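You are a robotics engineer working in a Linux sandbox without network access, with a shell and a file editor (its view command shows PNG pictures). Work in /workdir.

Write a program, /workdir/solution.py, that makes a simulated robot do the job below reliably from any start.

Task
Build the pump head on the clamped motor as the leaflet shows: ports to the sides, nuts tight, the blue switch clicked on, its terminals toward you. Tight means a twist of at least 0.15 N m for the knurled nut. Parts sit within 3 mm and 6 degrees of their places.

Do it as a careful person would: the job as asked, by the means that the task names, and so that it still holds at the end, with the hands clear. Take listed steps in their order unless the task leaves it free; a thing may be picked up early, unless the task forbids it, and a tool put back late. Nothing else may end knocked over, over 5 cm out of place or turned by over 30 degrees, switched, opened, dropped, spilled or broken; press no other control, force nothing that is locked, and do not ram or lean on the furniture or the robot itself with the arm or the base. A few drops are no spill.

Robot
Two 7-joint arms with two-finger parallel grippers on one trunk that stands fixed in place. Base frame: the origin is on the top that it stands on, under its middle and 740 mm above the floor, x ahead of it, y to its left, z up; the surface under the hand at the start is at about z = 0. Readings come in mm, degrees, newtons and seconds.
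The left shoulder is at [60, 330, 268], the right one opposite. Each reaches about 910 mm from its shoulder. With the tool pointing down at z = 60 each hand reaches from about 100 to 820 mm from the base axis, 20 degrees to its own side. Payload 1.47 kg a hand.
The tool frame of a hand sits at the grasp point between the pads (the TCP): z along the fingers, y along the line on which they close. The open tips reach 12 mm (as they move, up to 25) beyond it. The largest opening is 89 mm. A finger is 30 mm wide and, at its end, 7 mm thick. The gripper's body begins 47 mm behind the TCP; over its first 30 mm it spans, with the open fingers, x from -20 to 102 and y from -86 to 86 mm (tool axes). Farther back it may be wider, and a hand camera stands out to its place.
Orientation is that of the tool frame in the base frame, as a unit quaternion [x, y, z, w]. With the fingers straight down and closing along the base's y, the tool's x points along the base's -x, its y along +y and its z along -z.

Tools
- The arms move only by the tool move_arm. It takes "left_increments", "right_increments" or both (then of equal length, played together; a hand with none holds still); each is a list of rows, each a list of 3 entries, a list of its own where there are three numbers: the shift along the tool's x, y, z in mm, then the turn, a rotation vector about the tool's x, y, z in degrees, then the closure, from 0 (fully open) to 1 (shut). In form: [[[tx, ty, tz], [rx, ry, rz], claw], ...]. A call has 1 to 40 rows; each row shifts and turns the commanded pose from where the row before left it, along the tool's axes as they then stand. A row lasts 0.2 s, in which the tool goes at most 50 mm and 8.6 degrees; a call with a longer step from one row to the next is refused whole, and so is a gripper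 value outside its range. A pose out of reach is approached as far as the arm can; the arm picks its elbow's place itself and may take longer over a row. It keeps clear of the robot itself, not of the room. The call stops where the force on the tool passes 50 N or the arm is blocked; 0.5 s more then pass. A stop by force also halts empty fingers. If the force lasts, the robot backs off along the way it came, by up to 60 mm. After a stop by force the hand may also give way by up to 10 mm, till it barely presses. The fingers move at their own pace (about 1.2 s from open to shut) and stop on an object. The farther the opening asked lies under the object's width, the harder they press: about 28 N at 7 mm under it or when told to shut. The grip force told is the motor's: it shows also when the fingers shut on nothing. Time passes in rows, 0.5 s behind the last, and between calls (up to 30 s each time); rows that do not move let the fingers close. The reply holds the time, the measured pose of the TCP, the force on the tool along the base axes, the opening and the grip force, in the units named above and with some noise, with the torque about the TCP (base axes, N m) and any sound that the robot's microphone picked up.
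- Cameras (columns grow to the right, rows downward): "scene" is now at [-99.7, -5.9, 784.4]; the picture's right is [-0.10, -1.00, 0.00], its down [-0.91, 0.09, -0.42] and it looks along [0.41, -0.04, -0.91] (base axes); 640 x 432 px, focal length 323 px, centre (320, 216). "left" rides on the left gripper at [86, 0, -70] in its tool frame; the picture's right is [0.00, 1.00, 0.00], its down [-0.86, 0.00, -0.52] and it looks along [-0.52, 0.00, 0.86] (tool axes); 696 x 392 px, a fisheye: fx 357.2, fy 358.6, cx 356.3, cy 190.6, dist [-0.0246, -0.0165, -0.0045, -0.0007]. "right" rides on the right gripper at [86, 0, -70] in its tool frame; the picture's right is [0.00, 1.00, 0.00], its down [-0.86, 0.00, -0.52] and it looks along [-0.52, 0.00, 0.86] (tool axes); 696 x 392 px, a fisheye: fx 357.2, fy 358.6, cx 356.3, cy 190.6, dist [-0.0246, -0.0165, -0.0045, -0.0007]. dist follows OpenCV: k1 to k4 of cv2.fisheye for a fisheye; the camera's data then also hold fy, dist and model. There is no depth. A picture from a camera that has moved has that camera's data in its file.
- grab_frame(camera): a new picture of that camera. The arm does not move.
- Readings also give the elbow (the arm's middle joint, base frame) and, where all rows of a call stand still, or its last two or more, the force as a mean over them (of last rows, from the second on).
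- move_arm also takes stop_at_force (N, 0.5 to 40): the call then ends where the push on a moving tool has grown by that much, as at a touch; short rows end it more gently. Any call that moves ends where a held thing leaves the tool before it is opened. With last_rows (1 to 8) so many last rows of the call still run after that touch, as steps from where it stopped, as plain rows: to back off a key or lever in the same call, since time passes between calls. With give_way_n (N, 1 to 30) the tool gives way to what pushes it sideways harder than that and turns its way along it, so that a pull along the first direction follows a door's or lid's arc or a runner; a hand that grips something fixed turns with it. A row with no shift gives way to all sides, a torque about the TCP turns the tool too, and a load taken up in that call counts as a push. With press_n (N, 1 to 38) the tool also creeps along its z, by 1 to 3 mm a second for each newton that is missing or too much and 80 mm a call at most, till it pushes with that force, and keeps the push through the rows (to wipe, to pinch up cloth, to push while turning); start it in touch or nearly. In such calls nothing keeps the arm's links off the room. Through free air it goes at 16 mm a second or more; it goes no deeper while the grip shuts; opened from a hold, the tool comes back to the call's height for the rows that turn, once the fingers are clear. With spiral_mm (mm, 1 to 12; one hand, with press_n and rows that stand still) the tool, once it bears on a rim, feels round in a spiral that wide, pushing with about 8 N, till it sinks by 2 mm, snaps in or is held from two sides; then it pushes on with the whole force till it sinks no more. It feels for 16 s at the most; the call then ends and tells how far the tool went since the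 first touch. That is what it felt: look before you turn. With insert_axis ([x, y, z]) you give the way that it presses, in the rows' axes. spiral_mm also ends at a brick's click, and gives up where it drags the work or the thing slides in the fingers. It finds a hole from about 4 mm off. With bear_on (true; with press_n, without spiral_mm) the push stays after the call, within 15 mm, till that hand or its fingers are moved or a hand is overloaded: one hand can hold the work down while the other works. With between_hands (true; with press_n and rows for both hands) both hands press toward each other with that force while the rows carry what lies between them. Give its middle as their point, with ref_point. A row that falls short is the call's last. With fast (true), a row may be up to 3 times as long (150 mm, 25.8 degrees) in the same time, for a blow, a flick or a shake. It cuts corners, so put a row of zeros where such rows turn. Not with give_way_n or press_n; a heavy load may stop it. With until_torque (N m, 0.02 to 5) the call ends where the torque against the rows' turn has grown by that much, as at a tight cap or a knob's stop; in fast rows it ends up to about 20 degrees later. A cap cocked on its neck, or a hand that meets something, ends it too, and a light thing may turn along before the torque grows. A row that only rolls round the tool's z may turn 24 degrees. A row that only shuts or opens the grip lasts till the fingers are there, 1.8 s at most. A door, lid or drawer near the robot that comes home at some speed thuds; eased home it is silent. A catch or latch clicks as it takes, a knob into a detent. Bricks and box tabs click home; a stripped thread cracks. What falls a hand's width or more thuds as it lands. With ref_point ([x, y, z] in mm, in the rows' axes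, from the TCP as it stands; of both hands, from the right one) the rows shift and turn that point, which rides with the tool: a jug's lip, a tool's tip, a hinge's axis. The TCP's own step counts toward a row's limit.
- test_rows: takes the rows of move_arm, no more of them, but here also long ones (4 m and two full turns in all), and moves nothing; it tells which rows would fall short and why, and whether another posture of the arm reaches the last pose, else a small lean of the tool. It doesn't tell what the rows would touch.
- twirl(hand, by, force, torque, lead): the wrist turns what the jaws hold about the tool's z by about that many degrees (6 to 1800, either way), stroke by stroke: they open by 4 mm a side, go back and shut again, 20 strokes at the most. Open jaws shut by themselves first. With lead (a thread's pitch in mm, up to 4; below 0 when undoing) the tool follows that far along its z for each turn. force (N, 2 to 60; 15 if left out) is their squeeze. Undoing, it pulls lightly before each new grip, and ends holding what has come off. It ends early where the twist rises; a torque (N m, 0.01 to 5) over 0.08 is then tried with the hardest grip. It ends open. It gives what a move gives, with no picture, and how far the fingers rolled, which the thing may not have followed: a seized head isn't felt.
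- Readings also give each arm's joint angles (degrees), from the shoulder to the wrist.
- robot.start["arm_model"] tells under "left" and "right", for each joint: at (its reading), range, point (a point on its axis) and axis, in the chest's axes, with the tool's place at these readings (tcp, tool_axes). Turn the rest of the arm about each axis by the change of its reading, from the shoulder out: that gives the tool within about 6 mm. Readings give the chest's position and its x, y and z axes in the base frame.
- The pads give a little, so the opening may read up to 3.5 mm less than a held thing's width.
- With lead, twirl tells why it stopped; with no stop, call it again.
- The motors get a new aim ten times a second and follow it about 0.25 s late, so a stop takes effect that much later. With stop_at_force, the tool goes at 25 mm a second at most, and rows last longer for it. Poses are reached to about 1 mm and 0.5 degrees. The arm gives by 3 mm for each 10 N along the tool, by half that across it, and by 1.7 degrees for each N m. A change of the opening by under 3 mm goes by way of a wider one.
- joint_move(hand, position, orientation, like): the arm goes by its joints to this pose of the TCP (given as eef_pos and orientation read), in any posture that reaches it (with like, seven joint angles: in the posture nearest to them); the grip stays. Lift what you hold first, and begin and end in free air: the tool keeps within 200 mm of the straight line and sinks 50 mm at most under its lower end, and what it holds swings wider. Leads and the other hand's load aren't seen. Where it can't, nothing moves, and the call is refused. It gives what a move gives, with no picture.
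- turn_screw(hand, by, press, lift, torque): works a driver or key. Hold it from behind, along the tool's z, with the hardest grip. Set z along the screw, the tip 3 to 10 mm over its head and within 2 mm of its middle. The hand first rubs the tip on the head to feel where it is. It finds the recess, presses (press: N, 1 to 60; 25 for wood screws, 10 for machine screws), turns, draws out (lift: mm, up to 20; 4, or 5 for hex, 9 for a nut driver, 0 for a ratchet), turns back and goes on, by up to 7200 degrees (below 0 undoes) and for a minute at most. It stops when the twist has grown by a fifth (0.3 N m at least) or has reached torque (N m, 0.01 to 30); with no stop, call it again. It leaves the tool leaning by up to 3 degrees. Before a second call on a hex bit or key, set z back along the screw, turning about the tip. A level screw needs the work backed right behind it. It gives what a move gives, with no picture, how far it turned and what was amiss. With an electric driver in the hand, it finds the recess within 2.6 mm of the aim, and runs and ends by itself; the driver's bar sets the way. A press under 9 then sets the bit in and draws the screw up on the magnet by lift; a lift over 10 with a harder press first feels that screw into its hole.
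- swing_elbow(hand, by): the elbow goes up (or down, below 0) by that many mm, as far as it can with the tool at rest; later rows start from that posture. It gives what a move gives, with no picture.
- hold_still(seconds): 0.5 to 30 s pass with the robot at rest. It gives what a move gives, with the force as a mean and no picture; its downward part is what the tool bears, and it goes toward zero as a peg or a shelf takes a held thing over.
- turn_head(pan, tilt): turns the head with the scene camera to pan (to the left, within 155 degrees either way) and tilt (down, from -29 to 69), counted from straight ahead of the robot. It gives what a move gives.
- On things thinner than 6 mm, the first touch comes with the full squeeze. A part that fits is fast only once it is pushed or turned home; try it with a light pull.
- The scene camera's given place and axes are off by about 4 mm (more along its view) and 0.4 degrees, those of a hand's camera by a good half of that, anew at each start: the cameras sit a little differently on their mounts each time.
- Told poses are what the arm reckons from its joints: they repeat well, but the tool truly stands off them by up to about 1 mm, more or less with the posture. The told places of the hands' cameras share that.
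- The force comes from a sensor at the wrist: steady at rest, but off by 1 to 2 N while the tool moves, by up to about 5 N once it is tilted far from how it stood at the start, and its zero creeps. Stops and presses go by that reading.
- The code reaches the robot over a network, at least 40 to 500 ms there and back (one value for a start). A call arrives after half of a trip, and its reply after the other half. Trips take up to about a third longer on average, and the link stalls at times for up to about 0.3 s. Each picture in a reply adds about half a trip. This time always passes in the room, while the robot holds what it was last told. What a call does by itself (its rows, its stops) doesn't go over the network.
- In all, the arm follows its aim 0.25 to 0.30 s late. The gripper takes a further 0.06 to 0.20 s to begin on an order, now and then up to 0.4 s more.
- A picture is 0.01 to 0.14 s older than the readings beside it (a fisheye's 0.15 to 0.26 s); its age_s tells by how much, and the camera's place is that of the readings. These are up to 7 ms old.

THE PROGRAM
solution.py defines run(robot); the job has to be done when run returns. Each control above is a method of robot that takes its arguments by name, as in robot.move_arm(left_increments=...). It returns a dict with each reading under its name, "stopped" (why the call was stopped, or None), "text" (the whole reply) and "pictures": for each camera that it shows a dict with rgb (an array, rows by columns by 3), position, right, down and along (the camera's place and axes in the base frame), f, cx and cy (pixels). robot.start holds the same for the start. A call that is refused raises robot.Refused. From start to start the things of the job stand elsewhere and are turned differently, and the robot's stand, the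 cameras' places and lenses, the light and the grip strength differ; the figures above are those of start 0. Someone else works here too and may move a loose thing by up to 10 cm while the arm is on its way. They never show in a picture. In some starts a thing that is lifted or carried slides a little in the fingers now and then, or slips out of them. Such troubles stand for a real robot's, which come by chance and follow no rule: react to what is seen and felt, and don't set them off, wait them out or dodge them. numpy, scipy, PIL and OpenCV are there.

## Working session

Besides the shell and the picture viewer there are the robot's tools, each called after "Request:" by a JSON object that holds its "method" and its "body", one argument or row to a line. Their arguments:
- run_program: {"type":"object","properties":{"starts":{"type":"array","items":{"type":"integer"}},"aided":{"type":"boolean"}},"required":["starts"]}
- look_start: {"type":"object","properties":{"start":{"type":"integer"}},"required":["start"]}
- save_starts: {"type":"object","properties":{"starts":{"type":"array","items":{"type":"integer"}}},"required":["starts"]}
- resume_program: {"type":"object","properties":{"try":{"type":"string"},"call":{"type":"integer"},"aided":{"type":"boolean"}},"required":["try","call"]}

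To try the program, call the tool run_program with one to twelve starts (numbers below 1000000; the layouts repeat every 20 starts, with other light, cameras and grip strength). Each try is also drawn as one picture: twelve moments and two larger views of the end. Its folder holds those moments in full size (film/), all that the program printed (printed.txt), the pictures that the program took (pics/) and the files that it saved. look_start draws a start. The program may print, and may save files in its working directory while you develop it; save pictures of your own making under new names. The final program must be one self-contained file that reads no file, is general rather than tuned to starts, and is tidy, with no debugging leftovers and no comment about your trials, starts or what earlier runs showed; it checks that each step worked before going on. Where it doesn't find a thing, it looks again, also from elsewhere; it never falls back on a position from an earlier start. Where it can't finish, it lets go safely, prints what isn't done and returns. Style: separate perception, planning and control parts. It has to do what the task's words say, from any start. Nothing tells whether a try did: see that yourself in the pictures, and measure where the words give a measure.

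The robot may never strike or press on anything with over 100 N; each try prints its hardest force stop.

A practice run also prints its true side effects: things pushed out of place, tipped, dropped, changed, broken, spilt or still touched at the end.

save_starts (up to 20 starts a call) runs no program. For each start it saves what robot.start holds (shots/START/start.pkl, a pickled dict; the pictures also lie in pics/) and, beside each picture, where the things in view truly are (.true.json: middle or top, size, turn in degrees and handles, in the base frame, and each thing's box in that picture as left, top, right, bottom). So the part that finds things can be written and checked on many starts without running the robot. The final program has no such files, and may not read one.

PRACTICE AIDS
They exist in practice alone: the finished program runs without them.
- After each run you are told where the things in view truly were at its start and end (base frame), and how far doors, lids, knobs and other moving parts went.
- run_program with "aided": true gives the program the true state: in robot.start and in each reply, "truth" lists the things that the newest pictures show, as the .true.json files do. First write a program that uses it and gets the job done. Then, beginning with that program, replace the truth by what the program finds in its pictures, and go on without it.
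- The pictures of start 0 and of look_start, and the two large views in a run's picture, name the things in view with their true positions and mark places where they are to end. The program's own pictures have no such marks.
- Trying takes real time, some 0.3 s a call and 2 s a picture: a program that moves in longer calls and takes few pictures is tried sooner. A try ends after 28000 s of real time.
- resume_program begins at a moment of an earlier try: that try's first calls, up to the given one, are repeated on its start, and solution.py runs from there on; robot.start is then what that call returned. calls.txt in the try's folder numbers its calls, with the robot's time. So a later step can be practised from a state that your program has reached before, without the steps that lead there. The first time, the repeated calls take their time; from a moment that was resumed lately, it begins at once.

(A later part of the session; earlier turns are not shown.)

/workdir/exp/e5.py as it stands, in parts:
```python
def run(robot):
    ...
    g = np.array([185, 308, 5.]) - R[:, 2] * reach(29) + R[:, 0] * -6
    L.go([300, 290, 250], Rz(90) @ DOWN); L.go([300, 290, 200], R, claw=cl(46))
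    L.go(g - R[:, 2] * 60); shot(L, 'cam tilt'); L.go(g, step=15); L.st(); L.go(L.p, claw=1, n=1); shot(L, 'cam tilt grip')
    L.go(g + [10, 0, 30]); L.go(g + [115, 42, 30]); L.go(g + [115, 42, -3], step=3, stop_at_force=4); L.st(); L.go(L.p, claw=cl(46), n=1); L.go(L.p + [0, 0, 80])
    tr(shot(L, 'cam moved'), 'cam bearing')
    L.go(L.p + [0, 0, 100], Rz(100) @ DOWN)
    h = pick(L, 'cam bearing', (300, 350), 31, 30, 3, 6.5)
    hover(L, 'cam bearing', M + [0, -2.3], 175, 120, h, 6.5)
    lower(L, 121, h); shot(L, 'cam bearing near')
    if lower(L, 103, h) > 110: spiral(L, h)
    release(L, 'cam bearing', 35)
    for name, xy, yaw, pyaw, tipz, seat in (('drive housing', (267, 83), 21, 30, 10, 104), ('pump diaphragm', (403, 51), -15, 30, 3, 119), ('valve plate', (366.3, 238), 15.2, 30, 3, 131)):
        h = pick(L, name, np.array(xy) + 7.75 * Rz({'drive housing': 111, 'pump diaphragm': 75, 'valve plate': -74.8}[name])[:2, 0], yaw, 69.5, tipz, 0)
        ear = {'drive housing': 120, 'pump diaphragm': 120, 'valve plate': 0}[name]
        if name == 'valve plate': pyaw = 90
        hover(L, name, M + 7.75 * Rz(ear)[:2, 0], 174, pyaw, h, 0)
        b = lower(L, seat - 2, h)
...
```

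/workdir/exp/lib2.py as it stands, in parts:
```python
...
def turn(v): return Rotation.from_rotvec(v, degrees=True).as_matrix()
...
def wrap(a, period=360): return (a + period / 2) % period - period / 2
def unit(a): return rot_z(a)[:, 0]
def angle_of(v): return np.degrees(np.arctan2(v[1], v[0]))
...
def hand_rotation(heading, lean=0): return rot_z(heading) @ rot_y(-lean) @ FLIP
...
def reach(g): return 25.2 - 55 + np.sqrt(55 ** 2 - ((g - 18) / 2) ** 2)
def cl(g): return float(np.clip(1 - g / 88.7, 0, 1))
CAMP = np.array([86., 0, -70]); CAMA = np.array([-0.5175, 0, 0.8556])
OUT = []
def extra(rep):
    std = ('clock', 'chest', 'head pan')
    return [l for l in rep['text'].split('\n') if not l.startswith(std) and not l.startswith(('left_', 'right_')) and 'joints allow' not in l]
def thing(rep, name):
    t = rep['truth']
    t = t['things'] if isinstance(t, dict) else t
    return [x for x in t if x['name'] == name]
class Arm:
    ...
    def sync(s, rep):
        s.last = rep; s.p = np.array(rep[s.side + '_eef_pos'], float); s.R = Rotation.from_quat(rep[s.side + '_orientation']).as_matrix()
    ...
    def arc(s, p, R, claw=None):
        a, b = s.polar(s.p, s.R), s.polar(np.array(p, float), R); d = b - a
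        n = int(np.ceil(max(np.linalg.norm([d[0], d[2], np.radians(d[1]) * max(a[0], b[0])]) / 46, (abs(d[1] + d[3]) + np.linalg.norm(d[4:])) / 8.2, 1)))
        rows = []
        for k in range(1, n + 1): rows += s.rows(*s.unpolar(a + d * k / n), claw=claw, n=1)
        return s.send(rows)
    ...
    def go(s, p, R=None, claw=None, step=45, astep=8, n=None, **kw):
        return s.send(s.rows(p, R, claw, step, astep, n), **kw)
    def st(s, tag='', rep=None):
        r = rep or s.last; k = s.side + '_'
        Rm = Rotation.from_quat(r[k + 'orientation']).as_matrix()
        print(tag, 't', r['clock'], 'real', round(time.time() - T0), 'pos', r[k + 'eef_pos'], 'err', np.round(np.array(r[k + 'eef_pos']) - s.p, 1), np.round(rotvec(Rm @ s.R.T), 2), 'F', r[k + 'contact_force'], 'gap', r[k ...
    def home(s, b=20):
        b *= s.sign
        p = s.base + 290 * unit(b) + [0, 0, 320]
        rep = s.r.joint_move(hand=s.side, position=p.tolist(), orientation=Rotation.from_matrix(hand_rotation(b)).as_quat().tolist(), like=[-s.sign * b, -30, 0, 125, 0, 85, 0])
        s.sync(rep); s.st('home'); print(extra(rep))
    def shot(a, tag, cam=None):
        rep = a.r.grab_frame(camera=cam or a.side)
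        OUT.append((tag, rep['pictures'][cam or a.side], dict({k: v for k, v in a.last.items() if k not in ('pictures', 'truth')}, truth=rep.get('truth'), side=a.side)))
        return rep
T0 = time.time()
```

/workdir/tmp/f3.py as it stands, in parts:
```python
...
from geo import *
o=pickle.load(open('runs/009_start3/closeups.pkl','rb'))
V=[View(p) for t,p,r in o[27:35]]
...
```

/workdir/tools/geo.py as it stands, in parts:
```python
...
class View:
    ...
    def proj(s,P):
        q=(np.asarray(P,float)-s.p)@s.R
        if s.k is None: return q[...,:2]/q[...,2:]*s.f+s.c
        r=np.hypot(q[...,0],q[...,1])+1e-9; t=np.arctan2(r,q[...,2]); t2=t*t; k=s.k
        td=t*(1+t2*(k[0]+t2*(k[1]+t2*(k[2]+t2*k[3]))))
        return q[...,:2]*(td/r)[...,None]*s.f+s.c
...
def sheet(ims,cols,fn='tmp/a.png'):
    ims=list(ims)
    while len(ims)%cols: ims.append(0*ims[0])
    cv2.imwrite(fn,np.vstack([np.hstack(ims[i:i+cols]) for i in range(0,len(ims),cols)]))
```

View /workdir/tmp/a.png

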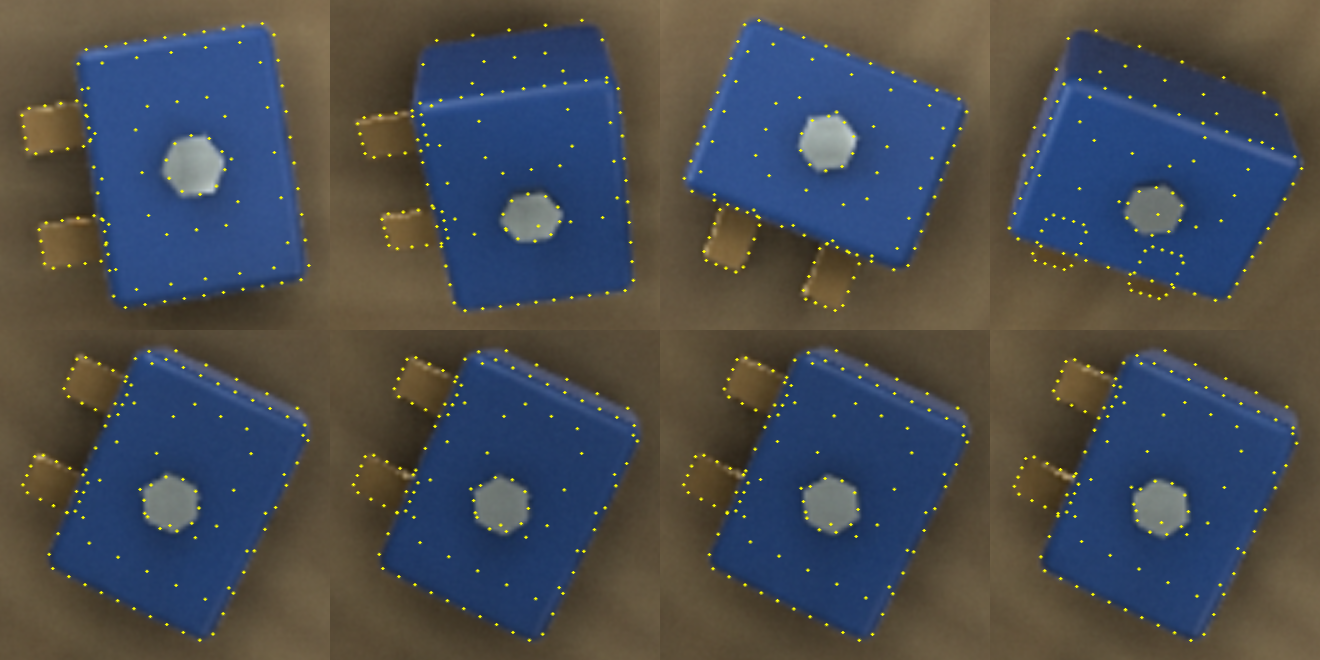

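```bash
cd /workdir
cat > exp/e11.py <<'E'
import sys
def run(robot):
    sys.stdout = open('log.txt', 'w', buffering=1)
    try: main(robot)
    finally: pickle.dump(OUT, open('closeups.pkl', 'wb')); print('real', time.time() - T0, 'from', T0)
def survey(arms, tag):
    for a in arms:
        for y, lean in ((430, 31), (430, 0), (140, 0), (140, 31)):
            R = hand_rotation(0, lean); c = np.array([330 if lean == 0 else 350, y * a.sign, 370.])
            a.arc(c - R @ CAMP, R, claw=0); a.go(a.p, n=1); a.shot(tag)
        a.home()
def main(robot):
    L = Arm(robot, 'left'); Rr = Arm(robot, 'right')
    for a in (L, Rr): a.home()
    L.shot('scene', 'scene'); survey((L, Rr), 'survey')
    rep = L.shot('scene', 'scene')
    lf = thing(robot.start, 'leaflet')[0]['centre']
    def clear(a, p): return 200 < np.hypot(*(p - a.base)[:2]) and p[0] > 140 and (p[1] - lf[1]) * a.sign > 170 and (p[0] < lf[0] - 200 or abs(p[1] - lf[1]) > 340)
    switch(Rr, rep, clear)
    rng = np.random.default_rng(int(lf[0]))
    for a in (L, Rr):
        for t in L.shot('scene', 'scene')['truth']:
            p = np.array(t['centre']); n = t['name']
            if 'leaf' in n or 'carton' in n or not clear(a, p) or t['tilt'] or t['foot_top_z'][0] > 1: continue
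            w = 69.5 if t['size'][0] > 60 else t['size'][0]
            hd = t['yaw'] + (90 if 'switch' in n else 0); b = angle_of(p - a.base); hd = b + wrap(hd - b, 180)
            h = (3 if w > 29 and 'switch' not in n else 11) + reach(w - 1)
            a.arc([*p[:2], 280], hand_rotation(hd), claw=cl(w + 16)); a.go([*p[:2], h], step=30); a.go(a.p, claw=1, n=1)
            H = rng.choice([50, 180]); a.go(a.p + [0, 0, H]); a.go(a.p, a.R @ turn([rng.uniform(-10, 10), rng.uniform(0, 25), 0]))
            a.go(a.p + [0, a.sign * 40, 0], claw=cl(w + 15), n=3); a.go(a.p, n=5); a.go([*a.p[:2], 300])
            print('DROP', n, H, p, [(x['centre'], x['tilt']) for x in thing(a.shot('dropped'), n)])
        a.arc(a.base + 290 * unit(20 * a.sign) + [0, 0, 320], hand_rotation(20 * a.sign))
    survey((L, Rr), 'survey2')
def switch(a, rep, clear):
    sw, cv = thing(rep, 'pressure switch'), thing(rep, 'head cover')
    if not sw or not cv: return
    sw, cv = sw[0], cv[0]
    ps = np.array(sw['centre']) + 14 * unit(sw['yaw'] + 90); pc = np.array(cv['centre']) + (9.5 - 7.75) * unit(cv['yaw'] + 90)
    if not (clear(a, ps) and clear(a, pc)): return
    h = 10 + reach(33)
    for k in (90, 270):
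        if abs(wrap(sw['yaw'] + k - angle_of(ps - a.base))) < 160 and abs(wrap(cv['yaw'] + k - angle_of(pc - a.base))) < 160: break
    R = hand_rotation(sw['yaw'] + k)
    a.arc([*ps[:2], 280], R, claw=cl(50)); a.go([*ps[:2], h + 50]); a.go(a.p, n=1); a.shot('sw pre')
    a.go([*ps[:2], h], step=15); a.go(a.p, claw=1, n=1); a.st('SW grip'); a.go(a.p + [0, 0, 200]); a.go(a.p, n=1); a.shot('sw held')
    a.arc([*pc[:2], h + 200], hand_rotation(cv['yaw'] + k)); a.go([*pc[:2], h + 32]); a.go(a.p, n=1); a.shot('sw hover')
    rep = a.go([*pc[:2], h + 8], step=3, stop_at_force=5); print('SW low', a.p[2] - h)
    if a.p[2] - h > 22:
        rep = a.go(a.p, n=10, press_n=10, spiral_mm=3); a.sync(rep); print('SW spiral', a.p[2] - h, extra(rep))
    for f in (12, 20, 30):
        rep = a.go(a.p - [0, 0, 16], step=1.5, stop_at_force=f); print('SW', f, 'bottom', rep['right_eef_pos'][2] - h, [e[:60] for e in extra(rep)])
        rep = a.shot('sw pushed'); print('SW', [(t['centre'], t['tilt'], t['yaw']) for t in thing(rep, 'pressure switch') + thing(rep, 'head cover')])
    rep = a.go(a.p + [0, 0, 30], step=3); print('SW pull', extra(rep))
    rep = a.shot('sw pulled'); print('SW', [(t['centre'], t['tilt'], t['yaw']) for t in thing(rep, 'pressure switch') + thing(rep, 'head cover')])
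    a.go(a.p - [0, 0, 40], step=3, stop_at_force=5); a.go(a.p, claw=cl(50), n=1); a.go([*a.p[:2], 300])
E
cat exp/lib2.py exp/e11.py > solution.py
```

```text
(no output)
```

Request:
{"method": "run_program", "body": {
  "starts": [123,125,106,108,109,117,118,119],
  "aided": true
}}

```text
start 123: the program ran to its end; ended at 147 s after 112 calls; force stops 0; side effects: none; picture: runs/015_start123/film.png
truly, at the start (base frame, mm): cam bearing middle [185.0, 308.0, 6.0], turned -179.0 degrees; drive housing middle [275.0, 82.0, 12.0], turned -99.0 degrees; pump diaphragm middle [408.0, 46.0, 6.0], turned -135.0 degrees; valve plate middle [368.0, 230.0, 6.0], turned -165.0 degrees; check valve middle [418.0, -141.0, 9.0], turned -48.0 degrees; check valve middle [491.0, -255.0, 9.0], turned 170.0 degrees; check valve middle [538.0, -364.0, 9.0], turned -135.0 degrees; head cover middle [228.0, -215.0, 12.0], turned -41.0 degrees; knurled nut middle [190.0, -382.0, 11.0], turned -61.0 degrees; knurled nut middle [200.0, -53.0, 11.0], turned 131.0 degrees; knurled nut middle [358.0, -208.0, 11.0], turned 15.0 degrees; pressure switch middle [389.0, -534.0, 13.0], turned 9.0 degrees; leaflet middle [595.0, 51.0, 133.0], turned -87.0 degrees
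truly, at the end (base frame, mm): cam bearing middle [185.0, 308.0, 6.0], turned -179.0 degrees; drive housing middle [275.0, 82.0, 12.0], turned -99.0 degrees; pump diaphragm middle [408.0, 46.0, 6.0], turned -135.0 degrees; valve plate middle [383.0, 243.0, 6.0], turned -178.0 degrees; check valve middle [418.0, -141.0, 9.0], turned -48.0 degrees; check valve middle [491.0, -255.0, 9.0], turned 170.0 degrees; check valve middle [538.0, -364.0, 9.0], turned -135.0 degrees; head cover middle [229.0, -236.0, 12.0], turned -43.0 degrees; knurled nut middle [190.0, -382.0, 11.0], turned -61.0 degrees; knurled nut middle [200.0, -53.0, 11.0], turned 131.0 degrees; knurled nut middle [280.0, -205.0, 10.0], turned -103.0 degrees; pressure switch middle [221.0, -245.0, 31.0], turned -43.0 degrees

start 125: the program ran to its end; ended at 151 s after 112 calls; force stops 0; side effects: none; picture: runs/015_start125/film.png
truly, at the start (base frame, mm): cam bearing middle [319.0, -155.0, 6.0], turned 66.0 degrees; drive housing middle [211.0, 63.0, 12.0], turned -48.0 degrees; pump diaphragm middle [367.0, 222.0, 6.0], turned 142.0 degrees; valve plate middle [509.0, 217.0, 6.0], turned 136.0 degrees; check valve middle [303.0, 78.0, 9.0], turned -85.0 degrees; check valve middle [184.0, -312.0, 9.0], turned -82.0 degrees; check valve middle [287.0, -202.0, 9.0], turned 28.0 degrees; head cover middle [398.0, -453.0, 12.0], turned -80.0 degrees; knurled nut middle [113.0, -95.0, 11.0], turned -157.0 degrees; knurled nut middle [197.0, -184.0, 11.0], turned 110.0 degrees; knurled nut middle [470.0, -282.0, 11.0], turned -58.0 degrees; pressure switch middle [265.0, -508.0, 13.0], turned -57.0 degrees; leaflet middle [623.0, -102.0, 133.0], turned -94.0 degrees
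truly, at the end (base frame, mm): cam bearing middle [319.0, -155.0, 6.0], turned 66.0 degrees; drive housing middle [211.0, 63.0, 12.0], turned -48.0 degrees; pump diaphragm middle [420.0, -27.0, 6.0], turned 149.0 degrees; valve plate middle [509.0, 217.0, 6.0], turned 136.0 degrees; check valve middle [343.0, 57.0, 7.0], turned -130.0 degrees; check valve middle [184.0, -312.0, 9.0], turned -82.0 degrees; check valve middle [287.0, -202.0, 9.0], turned 28.0 degrees; head cover middle [391.0, -481.0, 12.0], turned -68.0 degrees; knurled nut middle [113.0, -95.0, 11.0], turned -157.0 degrees; knurled nut middle [197.0, -184.0, 11.0], turned 110.0 degrees; knurled nut middle [470.0, -282.0, 11.0], turned -58.0 degrees; pressure switch middle [379.0, -486.0, 31.0], turned -68.0 degrees

start 106: the program ran to its end; ended at 158 s after 105 calls; force stops 0; side effects: none; picture: runs/015_start106/film.png
truly, at the start (base frame, mm): cam bearing middle [165.0, 11.0, 6.0], turned 177.0 degrees; drive housing middle [232.0, 321.0, 12.0], turned 45.0 degrees; pump diaphragm middle [394.0, 187.0, 6.0], turned 129.0 degrees; valve plate middle [409.0, 362.0, 6.0], turned -66.0 degrees; check valve middle [242.0, -105.0, 9.0], turned -137.0 degrees; check valve middle [299.0, 166.0, 9.0], turned 84.0 degrees; check valve middle [315.0, -53.0, 9.0], turned 6.0 degrees; head cover middle [501.0, -157.0, 12.0], turned -6.0 degrees; knurled nut middle [254.0, -228.0, 11.0], turned -6.0 degrees; knurled nut middle [366.0, -73.0, 11.0], turned -87.0 degrees; knurled nut middle [281.0, -144.0, 11.0], turned -54.0 degrees; pressure switch middle [108.0, -122.0, 13.0], turned 156.0 degrees; leaflet middle [591.0, 130.0, 133.0], turned -93.0 degrees
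truly, at the end (base frame, mm): cam bearing middle [165.0, 11.0, 6.0], turned 177.0 degrees; drive housing middle [232.0, 321.0, 12.0], turned 45.0 degrees; pump diaphragm middle [394.0, 187.0, 6.0], turned 129.0 degrees; valve plate middle [409.0, 362.0, 6.0], turned -66.0 degrees; check valve middle [218.0, -84.0, 9.0], turned -119.0 degrees; check valve middle [299.0, 166.0, 9.0], turned 84.0 degrees; check valve middle [278.0, -26.0, 7.0], turned 55.0 degrees; head cover middle [501.0, -157.0, 12.0], turned -6.0 degrees; knurled nut middle [320.0, -167.0, 11.0], turned -14.0 degrees; knurled nut middle [281.0, -47.0, 11.0], turned -138.0 degrees; knurled nut middle [222.0, -43.0, 10.0], turned 29.0 degrees; pressure switch middle [108.0, -122.0, 13.0], turned 156.0 degrees

start 108: the program ran to its end; ended at 160 s after 123 calls; force stops 0; side effects: none; picture: runs/015_start108/film.png
truly, at the start (base frame, mm): cam bearing middle [300.0, 28.0, 6.0], turned 70.0 degrees; drive housing middle [254.0, 301.0, 12.0], turned -67.0 degrees; pump diaphragm middle [247.0, 428.0, 6.0], turned -31.0 degrees; valve plate middle [67.0, 153.0, 6.0], turned -112.0 degrees; check valve middle [91.0, -123.0, 9.0], turned -2.0 degrees; check valve middle [348.0, 101.0, 9.0], turned -32.0 degrees; check valve middle [281.0, -134.0, 9.0], turned 42.0 degrees; head cover middle [118.0, 13.0, 12.0], turned 66.0 degrees; knurled nut middle [197.0, -38.0, 11.0], turned 163.0 degrees; knurled nut middle [216.0, -198.0, 11.0], turned 84.0 degrees; knurled nut middle [328.0, -98.0, 11.0], turned 154.0 degrees; pressure switch middle [422.0, -153.0, 13.0], turned 66.0 degrees; leaflet middle [561.0, 217.0, 133.0], turned -89.0 degrees
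truly, at the end (base frame, mm): cam bearing middle [300.0, 20.0, 6.0], turned 61.0 degrees; drive housing middle [254.0, 301.0, 12.0], turned -67.0 degrees; pump diaphragm middle [271.0, 461.0, 6.0], turned -40.0 degrees; valve plate middle [67.0, 153.0, 6.0], turned -112.0 degrees; check valve middle [348.0, 101.0, 9.0], turned -32.0 degrees; check valve middle [338.0, -212.0, 7.0], turned 19.0 degrees; head cover middle [118.0, 13.0, 12.0], turned 66.0 degrees; knurled nut middle [136.0, -174.0, 11.0], turned 165.0 degrees; knurled nut middle [193.0, -139.0, 10.0], turned 15.0 degrees; knurled nut middle [319.0, 232.0, 10.0], turned 118.0 degrees; pressure switch middle [385.0, -141.0, 13.0], turned 18.0 degrees; leaflet middle [561.0, 217.0, 133.0], turned -89.0 degrees; check valves carton middle [650.0, -350.0, 30.0], turned -94.0 degrees

start 109: the program ran to its end; ended at 149 s after 105 calls; force stops 0; side effects: none; picture: runs/015_start109/film.png
truly, at the start (base frame, mm): cam bearing middle [462.0, 162.0, 6.0], turned -123.0 degrees; drive housing middle [445.0, 5.0, 12.0], turned -53.0 degrees; pump diaphragm middle [205.0, 129.0, 6.0], turned -178.0 degrees; valve plate middle [265.0, 309.0, 6.0], turned -40.0 degrees; check valve middle [38.0, -227.0, 9.0], turned -77.0 degrees; check valve middle [407.0, -308.0, 9.0], turned 56.0 degrees; check valve middle [189.0, -434.0, 9.0], turned 179.0 degrees; head cover middle [98.0, -141.0, 12.0], turned 25.0 degrees; knurled nut middle [365.0, -282.0, 11.0], turned -35.0 degrees; knurled nut middle [386.0, -174.0, 11.0], turned -32.0 degrees; knurled nut middle [208.0, -293.0, 11.0], turned -40.0 degrees; pressure switch middle [311.0, -198.0, 13.0], turned -105.0 degrees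; leaflet middle [611.0, 28.0, 133.0], turned -89.0 degrees
truly, at the end (base frame, mm): cam bearing middle [462.0, 162.0, 6.0], turned -123.0 degrees; drive housing middle [445.0, 5.0, 12.0], turned -53.0 degrees; pump diaphragm middle [205.0, 129.0, 6.0], turned -178.0 degrees; valve plate middle [280.0, 344.0, 6.0], turned -32.0 degrees; check valve middle [38.0, -227.0, 9.0], turned -77.0 degrees; check valve middle [285.0, -332.0, 7.0], turned -84.0 degrees; check valve middle [189.0, -434.0, 9.0], turned 179.0 degrees; head cover middle [98.0, -141.0, 12.0], turned 25.0 degrees; knurled nut middle [304.0, -342.0, 10.0], turned -32.0 degrees; knurled nut middle [518.0, -410.0, 10.0], turned 54.0 degrees; knurled nut middle [208.0, -293.0, 11.0], turned -40.0 degrees; pressure switch middle [373.0, -231.0, 13.0], turned -129.0 degrees

start 117: the program ran to its end; ended at 115 s after 87 calls; force stops 0; side effects: none; picture: runs/015_start117/film.png
truly, at the start (base frame, mm): cam bearing middle [290.0, -159.0, 6.0], turned 124.0 degrees; drive housing middle [269.0, 260.0, 12.0], turned -46.0 degrees; pump diaphragm middle [184.0, -38.0, 6.0], turned 117.0 degrees; valve plate middle [443.0, 332.0, 6.0], turned 118.0 degrees; check valve middle [395.0, -146.0, 9.0], turned 145.0 degrees; check valve middle [466.0, -78.0, 9.0], turned -20.0 degrees; check valve middle [322.0, -375.0, 9.0], turned -93.0 degrees; head cover middle [194.0, -413.0, 12.0], turned -2.0 degrees; knurled nut middle [443.0, -227.0, 11.0], turned -109.0 degrees; knurled nut middle [232.0, -234.0, 11.0], turned 17.0 degrees; knurled nut middle [369.0, -264.0, 11.0], turned -99.0 degrees; pressure switch middle [429.0, -23.0, 13.0], turned -23.0 degrees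; leaflet middle [611.0, -3.0, 133.0], turned -91.0 degrees
truly, at the end (base frame, mm): cam bearing middle [290.0, -159.0, 6.0], turned 124.0 degrees; drive housing middle [267.0, 262.0, 24.0], turned 88.0 degrees; pump diaphragm middle [184.0, -38.0, 6.0], turned 117.0 degrees; valve plate middle [443.0, 332.0, 6.0], turned 118.0 degrees; check valve middle [395.0, -146.0, 9.0], turned 145.0 degrees; check valve middle [466.0, -78.0, 9.0], turned -20.0 degrees; check valve middle [305.0, -400.0, 7.0], turned -39.0 degrees; head cover middle [194.0, -413.0, 12.0], turned -2.0 degrees; knurled nut middle [443.0, -227.0, 11.0], turned -109.0 degrees; knurled nut middle [232.0, -234.0, 11.0], turned 17.0 degrees; knurled nut middle [401.0, -220.0, 11.0], turned -104.0 degrees; pressure switch middle [429.0, -23.0, 13.0], turned -23.0 degrees

start 118: the program ran to its end; ended at 123 s after 87 calls; force stops 0; side effects: none; picture: runs/015_start118/film.png
truly, at the start (base frame, mm): cam bearing middle [424.0, 155.0, 6.0], turned -34.0 degrees; drive housing middle [338.0, 217.0, 12.0], turned -9.0 degrees; pump diaphragm middle [397.0, 311.0, 6.0], turned -176.0 degrees; valve plate middle [219.0, 196.0, 6.0], turned 95.0 degrees; check valve middle [183.0, 112.0, 9.0], turned -7.0 degrees; check valve middle [359.0, -351.0, 9.0], turned -142.0 degrees; check valve middle [382.0, 1.0, 9.0], turned 8.0 degrees; head cover middle [197.0, -430.0, 12.0], turned -90.0 degrees; knurled nut middle [492.0, -195.0, 11.0], turned -94.0 degrees; knurled nut middle [99.0, -225.0, 11.0], turned 7.0 degrees; knurled nut middle [278.0, -81.0, 11.0], turned -177.0 degrees; pressure switch middle [269.0, -213.0, 13.0], turned 56.0 degrees; leaflet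 middle [605.0, 59.0, 133.0], turned -99.0 degrees
truly, at the end (base frame, mm): cam bearing middle [424.0, 155.0, 6.0], turned -34.0 degrees; drive housing middle [338.0, 217.0, 12.0], turned -9.0 degrees; pump diaphragm middle [408.0, 320.0, 6.0], turned -176.0 degrees; valve plate middle [219.0, 196.0, 6.0], turned 95.0 degrees; check valve middle [183.0, 112.0, 9.0], turned -7.0 degrees; check valve middle [341.0, -337.0, 7.0], turned -162.0 degrees; check valve middle [382.0, 1.0, 9.0], turned 8.0 degrees; head cover middle [197.0, -430.0, 12.0], turned -90.0 degrees; knurled nut middle [492.0, -195.0, 11.0], turned -94.0 degrees; knurled nut middle [99.0, -225.0, 11.0], turned 7.0 degrees; knurled nut middle [278.0, -81.0, 11.0], turned -177.0 degrees; pressure switch middle [451.0, -66.0, 13.0], turned -81.0 degrees

start 119: the program ran to its end; ended at 135 s after 112 calls; force stops 0; side effects: none; picture: runs/015_start119/film.png
truly, at the start (base frame, mm): cam bearing middle [187.0, 128.0, 6.0], turned -45.0 degrees; drive housing middle [382.0, 99.0, 12.0], turned 146.0 degrees; pump diaphragm middle [110.0, 197.0, 6.0], turned -87.0 degrees; valve plate middle [349.0, 321.0, 6.0], turned -65.0 degrees; check valve middle [264.0, 2.0, 9.0], turned -36.0 degrees; check valve middle [446.0, -23.0, 9.0], turned -23.0 degrees; check valve middle [365.0, -310.0, 9.0], turned 39.0 degrees; head cover middle [328.0, -109.0, 12.0], turned -143.0 degrees; knurled nut middle [235.0, -248.0, 11.0], turned -23.0 degrees; knurled nut middle [472.0, -169.0, 11.0], turned -123.0 degrees; knurled nut middle [376.0, 5.0, 11.0], turned -3.0 degrees; pressure switch middle [358.0, -235.0, 13.0], turned 134.0 degrees; leaflet middle [600.0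, 101.0, 133.0], turned -82.0 degrees
truly, at the end (base frame, mm): cam bearing middle [187.0, 128.0, 6.0], turned -45.0 degrees; drive housing middle [382.0, 99.0, 12.0], turned 146.0 degrees; pump diaphragm middle [110.0, 197.0, 6.0], turned -87.0 degrees; valve plate middle [322.0, 299.0, 6.0], turned -47.0 degrees; check valve middle [264.0, 2.0, 9.0], turned -36.0 degrees; check valve middle [446.0, -23.0, 9.0], turned -23.0 degrees; check valve middle [436.0, -396.0, 7.0], turned -55.0 degrees; head cover middle [327.0, -113.0, 12.0], turned -143.0 degrees; knurled nut middle [235.0, -248.0, 11.0], turned -23.0 degrees; knurled nut middle [472.0, -169.0, 11.0], turned -123.0 degrees; knurled nut middle [376.0, 5.0, 11.0], turned -3.0 degrees; pressure switch middle [311.0, -310.0, 18.0], turned 160.0 degrees
```

```bash
cd /workdir; grep -h "^SW" runs/015_*/log.txt | cut -c1-220; grep -h "^DROP" runs/015_*/log.txt | sed 's/\.0//g' | sort | cut -c6-200
```

```text
SW grip t 40.5 real 71 pos [348.2, -244.7, 33.4] err [ 0.3  0.  -1.3] [-0.21 -0.09  0.16] F [-0.3, 0.0, 0.2] gap 34.1 g 26.1 q [-46.3, -15.1, 70.1, 161.9, 32.0, 27.0, 129.9]
SW low 13.513763205741583
SW 12 bottom 13.513763205741583 ['stopped in row 4 (right hand): the force on the tool changed']
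SW [([311.0, -310.0, 18.0], 90, 160.0), ([332.0, -108.0, 12.0], 0, -143.0)]
SW 20 bottom 13.613763205741577 ['stopped in row 5 (right hand): the force on the tool changed']
SW [([311.0, -310.0, 18.0], 90, 160.0), ([335.0, -106.0, 12.0], 0, -143.0)]
SW 30 bottom 13.713763205741579 ['stopped in row 5 (right hand): the force on the tool changed']
SW [([311.0, -310.0, 18.0], 90, 160.0), ([341.0, -103.0, 12.0], 0, -144.0)]
SW pull []
SW [([311.0, -310.0, 18.0], 90, 160.0), ([341.0, -103.0, 12.0], 0, -144.0)]
SW grip t 44.8 real 77 pos [386.2, -521.0, 35.5] err [-0.6 -0.8  0.8] [-0.24 -0.1   0.08] F [-0.3, 0.2, 0.3] gap 34.0 g 26.6 q [14.2, 7.6, -42.9, 148.1, 11.0, 26.5, -137.4]
SW low 19.013763205741583
SW 12 bottom 19.013763205741583 ['stopped in row 5 (right hand): the force on the tool changed']
SW [([220.0, -224.0, 31.0], 0, -41.0), ([228.0, -215.0, 12.0], 0, -41.0)]
SW 20 bottom 18.81376320574158 ['stopped in row 5 (right hand): the force on the tool changed']
SW [([220.0, -224.0, 31.0], 0, -41.0), ([228.0, -215.0, 12.0], 0, -41.0)]
SW 30 bottom 11.013763205741583 []
SW [([221.0, -224.0, 31.0], 0, -41.0), ([229.0, -215.0, 12.0], 0, -41.0)]
SW pull []
SW [([218.0, -226.0, 53.0], 0, -41.0), ([226.0, -217.0, 34.0], 0, -41.0)]
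SW grip t 44.8 real 61 pos [276.8, -502.0, 34.1] err [ 0.1 -1.6 -0.6] [-0.3  -0.21 -0.12] F [-0.1, 0.0, 0.4] gap 34.0 g 26.3 q [-2.3, -14.0, -42.1, 167.5, -23.3, 24.4, -55.2]
SW low 17.91376320574158
SW 12 bottom 17.91376320574158 ['stopped in row 4 (right hand): the force on the tool changed']
SW [([387.0, -456.0, 31.0], 0, -80.0), ([399.0, -454.0, 12.0], 0, -80.0)]
SW 20 bottom 17.91376320574158 ['stopped in row 6 (right hand): the force on the tool changed']
SW [([387.0, -456.0, 31.0], 0, -80.0), ([399.0, -454.0, 12.0], 0, -80.0)]
SW 30 bottom 12.013763205741583 []
SW [([389.0, -457.0, 31.0], 0, -80.0), ([401.0, -455.0, 12.0], 0, -80.0)]
SW pull []
SW [([386.0, -456.0, 50.0], 0, -80.0), ([398.0, -454.0, 31.0], 0, -80.0)]
cam bearing 180 [300.  28.   6.] [([300, 20, 6], 0)]
check valve 180 [ 322. -375.    9.] [([395, -146, 9], 0), ([466, -78, 9], 0), ([305, -400, 7], 90)]
check valve 180 [ 407. -308.    9.] [([38, -227, 9], 0), ([289, -329, 7], 90), ([189, -434, 9], 0)]
check valve 50 [ 242. -105.    9.] [([218, -84, 9], 180), ([299, 166, 9], 0), ([315, -53, 9], 0)]
check valve 50 [ 281. -134.    9.] [([91, -123, 9], 0), ([348, 101, 9], 0), ([338, -212, 7], 90)]
check valve 50 [ 359. -351.    9.] [([183, 112, 9], 0), ([341, -337, 7], 90), ([382, 1, 9], 0)]
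check valve 50 [ 365. -310.    9.] [([264, 2, 9], 0), ([446, -23, 9], 0), ([436, -396, 7], 90)]
check valve 50 [303.  78.   9.] [([343, 57, 7], 90), ([184, -312, 9], 0), ([287, -202, 9], 0)]
check valve 50 [315. -53.   9.] [([218, -84, 9], 180), ([299, 166, 9], 0), ([278, -31, 7], 90)]
drive housing 180 [269. 260.  12.] [([267, 262, 24], 90)]
head cover 180 [ 227. -217.   12.] [([229, -236, 12], 0)]
head cover 180 [ 321. -105.   12.] [([327, -113, 12], 0)]
head cover 180 [ 398. -454.   12.] [([391, -481, 12], 0)]
knurled nut 180 [ 254. -228.   11.] [([320, -167, 11], 180), ([366, -73, 11], 0), ([281, -138, 11], 0)]
knurled nut 180 [ 358. -208.   11.] [([190, -382, 11], 0), ([200, -53, 11], 0), ([280, -205, 10], 90)]
knurled nut 180 [ 386. -174.   11.] [([304, -342, 10], 67), ([518, -410, 10], 90), ([208, -293, 11], 0)]
knurled nut 180 [328. -98.  11.] [([136, -174, 11], 0), ([193, -139, 10], 90), ([320, 230, 10], 90)]
knurled nut 50 [ 216. -198.   11.] [([136, -174, 11], 0), ([193, -139, 10], 90), ([328, -98, 11], 0)]
knurled nut 50 [ 281. -144.   11.] [([320, -167, 11], 180), ([281, -47, 11], 180), ([222, -43, 10], 90)]
knurled nut 50 [ 365. -282.   11.] [([304, -342, 10], 67), ([386, -174, 11], 0), ([208, -293, 11], 0)]
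knurled nut 50 [ 369. -264.   11.] [([443, -227, 11], 0), ([232, -234, 11], 0), ([401, -220, 11], 0)]
knurled nut 50 [197. -38.  11.] [([136, -174, 11], 0), ([216, -198, 11], 0), ([328, -98, 11], 0)]
knurled nut 50 [366. -73.  11.] [([320, -167, 11], 180), ([281, -47, 11], 180), ([281, -138, 11], 0)]
pressure switch 180 [ 269. -213.   13.] [([451, -66, 13], 180)]
pressure switch 180 [ 311. -198.   13.] [([373, -231, 13], 180)]
pressure switch 180 [ 422. -153.   13.] [([385, -141, 13], 180)]
pump diaphragm 180 [367. 222.   6.] [([420, -27, 6], 0)]
pump diaphragm 50 [247. 428.   6.] [([271, 461, 6], 0)]
pump diaphragm 50 [397. 311.   6.] [([408, 320, 6], 0)]
valve plate 180 [265. 309.   6.] [([280, 344, 6], 0)]
valve plate 180 [368. 230.   6.] [([383, 243, 6], 0)]
valve plate 50 [349. 321.   6.] [([322, 299, 6], 0)]
```

```bash
cd /workdir
grep -c "left the tool" runs/015_*/log.txt; grep -h -i "click\|sound" runs/015_start12[35]/log.txt | cut -c1-300 | head -5
python3 - <<'E'
import sys,glob; sys.path.insert(0,'tools')
from geo import *
ims=[]
for f in sorted(glob.glob('runs/015_*/closeups.pkl')):
    o=pickle.load(open(f,'rb')); best={}
    for t,p,r in o:
        if t in('survey2','dropped'):
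            v=None
            for x in r['truth']:
                if x['tilt']>20 and 'leaf' not in x['name']:
                    v=v or View(p); uv=v.proj(x['centre']); d=np.linalg.norm(v.p-x['centre'])
                    k=(x['name'],round(x['centre'][0]/30),round(x['centre'][1]/30))
                    if 25<uv[1]<230 and d<best.get(k,(1e9,))[0]: best[k]=(d,v,uv,x)
    for d,v,uv,x in best.values():
        w=max(x['size'])*357/d*1.9;S=200;k=S/w
        im=cv2.warpAffine(v.rgb[...,::-1],np.array([[k,0,S/2-k*uv[0]],[0,k,S/2-k*uv[1]]]),(S,S),flags=cv2.INTER_CUBIC)
        cv2.putText(im,f"{f[14:17]} {x['name'][-6:]} {x['tilt']}",(2,14),0,.5,(0,255,255)); ims.append(im)
sheet(ims,7)
E
```

```text
runs/015_start106/log.txt:0
runs/015_start108/log.txt:0
runs/015_start109/log.txt:0
runs/015_start117/log.txt:0
runs/015_start118/log.txt:0
runs/015_start119/log.txt:2
runs/015_start123/log.txt:0
runs/015_start125/log.txt:0
```

View /workdir/tmp/a.png

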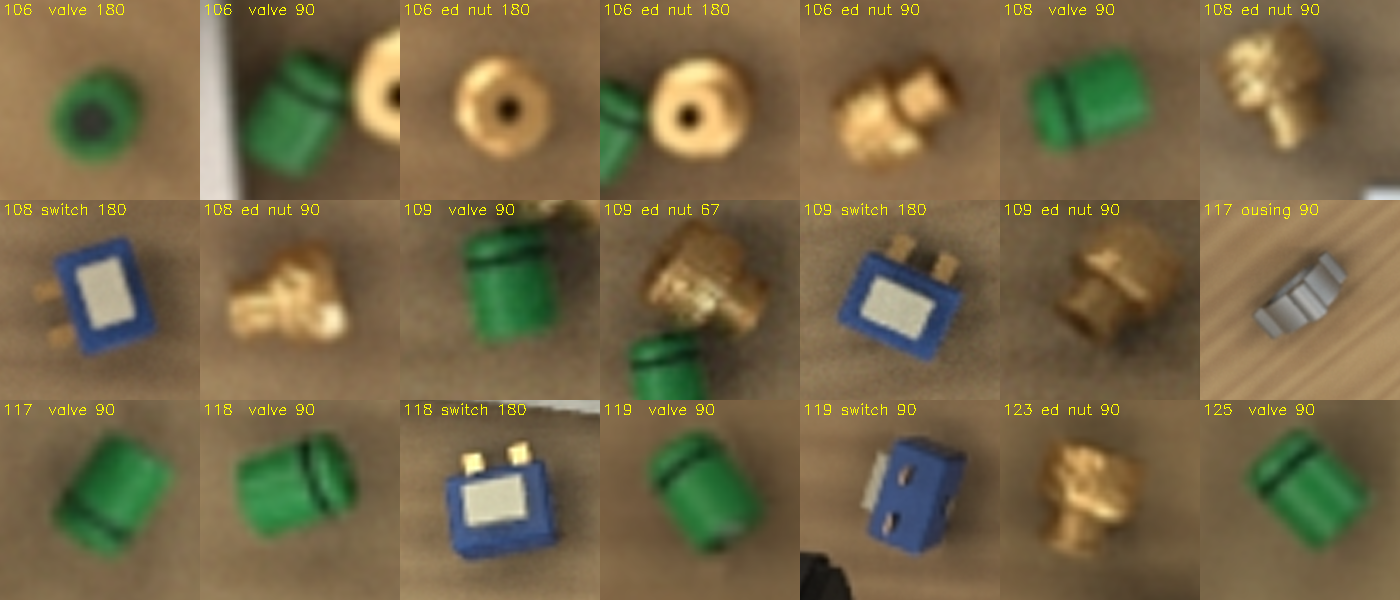

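```bash
cd /workdir; grep -n "left the tool" -B1 -A1 runs/015_start119/log.txt | cut -c1-250; grep -h "STOPPED" runs/015_start12[35]/log.txt | cut -c1-330 | sed 's/the force on the tool changed.*tool got//' | head -12; python3 - <<'E'
import sys,glob; sys.path.insert(0,'tools')
from geo import *
ims=[]
for f,tags in (('runs/013_start3',None),('runs/009_start3',None),('runs/012_start3',None)):
    o=pickle.load(open(f+'/closeups.pkl','rb'))
    for t,p,r in o:
        if t.endswith(('held',)) or t in('cam bearing near','cam bearing done','nut low','knurled nut done','head cover done','drive housing done'):
            S=230; w=120 if ('nut' in t or 'check' in t or 'cam' in t) else 250; c=(356,250 if 'done' not in t else 180)
            k=S/w; im=cv2.warpAffine(p['rgb'][...,::-1],np.array([[k,0,S/2-k*c[0]],[0,k,S/2-k*c[1]]]),(S,S),flags=cv2.INTER_CUBIC)
            cv2.putText(im,t,(2,14),0,.5,(0,255,255)); ims.append(im)
sheet(ims,6)
E
```

```text
9-SW grip t 40.5 real 71 pos [348.2, -244.7, 33.4] err [ 0.3  0.  -1.3] [-0.21 -0.09  0.16] F [-0.3, 0.0, 0.2] gap 34.1 g 26.1 q [-46.3, -15.1, 70.1, 161.9, 32.0, 27.0, 129.9]
10:STOPPED ['heard: thud', 'stopped in row 9 (right hand): the held thing left the tool; the commanded pose is now the measured one']
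11-STOPPED ["stopped in row 8 (right hand): the force on the tool changed by as much as was asked; the commanded pose now lies on the row's line, as far along as the tool got"]
--
26-DROP check valve 50 [ 365. -310.    9.] [([264.0, 2.0, 9.0], 0), ([446.0, -23.0, 9.0], 0), ([436.0, -396.0, 7.0], 90)]
27:STOPPED ['stopped in row 4 (right hand): the held thing left the tool; the commanded pose is now the measured one']
28-DROP head cover 180 [ 321. -105.   12.] [([327.0, -113.0, 12.0], 0)]
STOPPED ['heard: snap', "stopped in row 6 (right hand): "]
STOPPED ["stopped in row 5 (right hand): "]
STOPPED ["stopped in row 5 (right hand): "]
STOPPED ["stopped in row 9 (right hand): "]
STOPPED ['heard: snap', "stopped in row 7 (right hand): "]
STOPPED ["stopped in row 4 (right hand): "]
STOPPED ["stopped in row 6 (right hand): "]
STOPPED ["stopped in row 9 (right hand): "]
```

View /workdir/tmp/a.png

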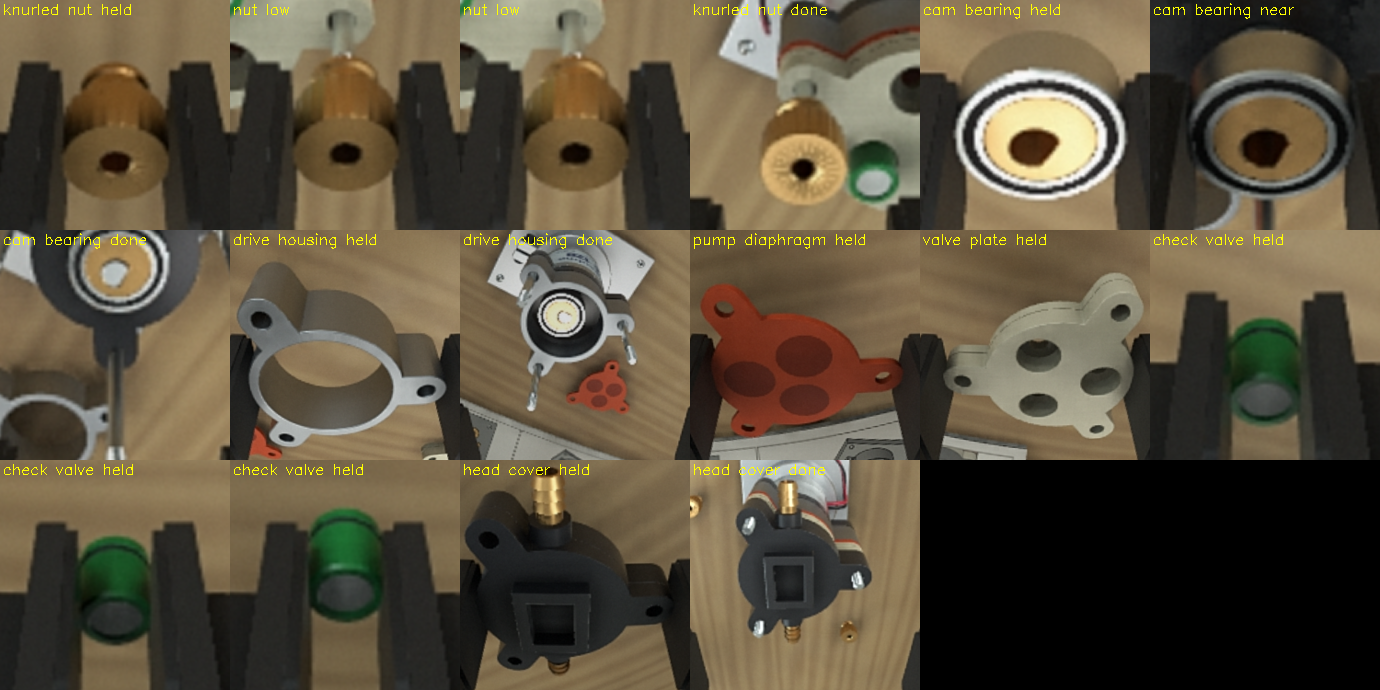

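```bash
cd /workdir
cat > exp/e12.py <<'E'
import sys
def run(robot):
    sys.stdout = open('log.txt', 'w', buffering=1)
    try: main(robot)
    finally: pickle.dump(OUT, open('closeups.pkl', 'wb')); print('real', time.time() - T0, 'from', T0)
def main(robot):
    L = Arm(robot, 'left'); Rr = Arm(robot, 'right')
    for a in (L, Rr): a.home()
    done = set(); T = L.shot('scene', 'scene')['truth']
    for t in sorted(T, key=lambda t: t['centre'][0]):
        p = np.array(t['centre']); n = t['name']; a, o = (L, Rr) if p[1] > 0 else (Rr, L)
        if np.hypot(*(p - a.base)[:2]) < 190:
            if 'cover' not in n: continue
        if 'leaf' in n or 'carton' in n or n in done: continue
        done.add(n)
        w = 69.5 if t['size'][0] > 60 else t['size'][0]
        hd = t['yaw'] + (90 if 'switch' in n else 0); b = angle_of(p - a.base) + (100 if p[0] > 380 else 0); hd = b + wrap(hd - b, 180 if w > 31 else 1)
        R = hand_rotation(hd, -15 if 'cover' in n else 0)
        h = (3 if w > 29 and 'switch' not in n else 11) + reach(w - 1) + (4 if 'cover' in n else 0)
        a.arc([*p[:2], 280], R, claw=cl(w + 16)); a.go([*p[:2], h], step=30); a.go(a.p, claw=1, n=1); a.go([*p[:2], 280])
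        a.arc([330, 40 * a.sign, 350], hand_rotation(-60 * a.sign, 80)); c = a.p + a.R[:, 2] * 15
        for hd, ln in ((70, 110), (30, 100)):
            R = hand_rotation(hd * a.sign, ln); o.arc(c - R @ (CAMP + 230 * CAMA), R); o.go(o.p, n=1); o.shot(n); o.st(n)
        o.home()
        a.arc([*p[:2], 280], hand_rotation(angle_of(p - a.base) + (100 if p[0] > 380 else 0), -15 if 'cover' in n else 0)); a.go([*p[:2], h + 1], step=30); a.go(a.p, claw=cl(w + 12), n=1); a.go([*p[:2], 300]); a.home()
E
cat exp/lib2.py exp/e12.py > solution.py
```

```text
(no output)
```

Request:
{"method": "run_program", "body": {
  "starts": [118],
  "aided": true
}}

```text
start 118: the program ran to its end; ended at 359 s after 139 calls; force stops 0; side effects: none; picture: runs/016_start118/film.png
truly, at the start (base frame, mm): cam bearing middle [424.0, 155.0, 6.0], turned -34.0 degrees; drive housing middle [338.0, 217.0, 12.0], turned -9.0 degrees; pump diaphragm middle [397.0, 311.0, 6.0], turned -176.0 degrees; valve plate middle [219.0, 196.0, 6.0], turned 95.0 degrees; check valve middle [183.0, 112.0, 9.0], turned -7.0 degrees; check valve middle [359.0, -351.0, 9.0], turned -142.0 degrees; check valve middle [382.0, 1.0, 9.0], turned 8.0 degrees; head cover middle [197.0, -430.0, 12.0], turned -90.0 degrees; knurled nut middle [492.0, -195.0, 11.0], turned -94.0 degrees; knurled nut middle [99.0, -225.0, 11.0], turned 7.0 degrees; knurled nut middle [278.0, -81.0, 11.0], turned -177.0 degrees; pressure switch middle [269.0, -213.0, 13.0], turned 56.0 degrees; leaflet middle [605.0, 59.0, 133.0], turned -99.0 degrees
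truly, at the end (base frame, mm): cam bearing middle [424.0, 155.0, 6.0], turned -32.0 degrees; drive housing middle [337.0, 218.0, 12.0], turned -22.0 degrees; pump diaphragm middle [398.0, 312.0, 6.0], turned 96.0 degrees; valve plate middle [220.0, 197.0, 6.0], turned 139.0 degrees; check valve middle [184.0, 111.0, 9.0], turned -6.0 degrees; check valve middle [359.0, -351.0, 9.0], turned -142.0 degrees; check valve middle [382.0, 1.0, 9.0], turned 8.0 degrees; head cover middle [196.0, -430.0, 12.0], turned -36.0 degrees; knurled nut middle [492.0, -195.0, 11.0], turned -94.0 degrees; knurled nut middle [99.0, -225.0, 11.0], turned 7.0 degrees; knurled nut middle [278.0, -82.0, 11.0], turned -177.0 degrees; pressure switch middle [270.0, -212.0, 13.0], turned 119.0 degrees
```

```bash
cd /workdir && d=$(ls -d runs/*start118 | tail -1); grep STOPPED $d/log.txt | cut -c1-200 | head -5; python3 - $d <<'E'
import sys,glob; sys.path.insert(0,'tools')
from geo import *
ims=[]
for t,p,r in pickle.load(open(sys.argv[1]+'/closeups.pkl','rb'))[1:]:
    v=View(p); x=[x for x in r['truth'] if x['name']==t and x['centre'][2]>200]
    if not x: print('no',t); continue
    x=x[0]; uv=v.proj(x['centre']); d=np.linalg.norm(v.p-x['centre'])
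    w=max(x['size'])*357/d*1.4+12;S=220;k=S/w
    im=cv2.warpAffine(v.rgb[...,::-1],np.array([[k,0,S/2-k*uv[0]],[0,k,S/2-k*uv[1]]]),(S,S),flags=cv2.INTER_CUBIC)
    im=(255*(im/255.)**.6).astype(np.uint8)
    cv2.putText(im,t,(2,14),0,.5,(0,255,255)); ims.append(im)
sheet(ims,6)
E
```

```text
STOPPED ['the right forearm leant on something, up to 32 N', 'stops so far: 1', 'stopped in row 25 (right hand): the arm was blocked (forearm on something outside); the commanded pose is now the measu
STOPPED ["right hand out of reach, approached as far as the arm can: row 3 (row 3: the arm would meet the robot's body; short by 5.0 mm and 2.0 degrees)", 'the right forearm leant on something, up to 
STOPPED ['the left forearm leant on something, up to 36 N', 'stops so far: 2', 'stopped in row 25 (left hand): the arm was blocked (forearm on something outside); the commanded pose is now the measure
STOPPED ['the left forearm leant on something, up to 23 N', 'stops so far: 3', 'stopped in row 2 (left hand): the arm was blocked; the commanded pose is now the measured one']
STOPPED ['the right forearm leant on something, up to 54 N', 'hardest press of base, trunk or arm so far: 53 N', 'stops so far: 4', 'stopped in row 25 (right hand): the arm was blocked (forearm on som
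```

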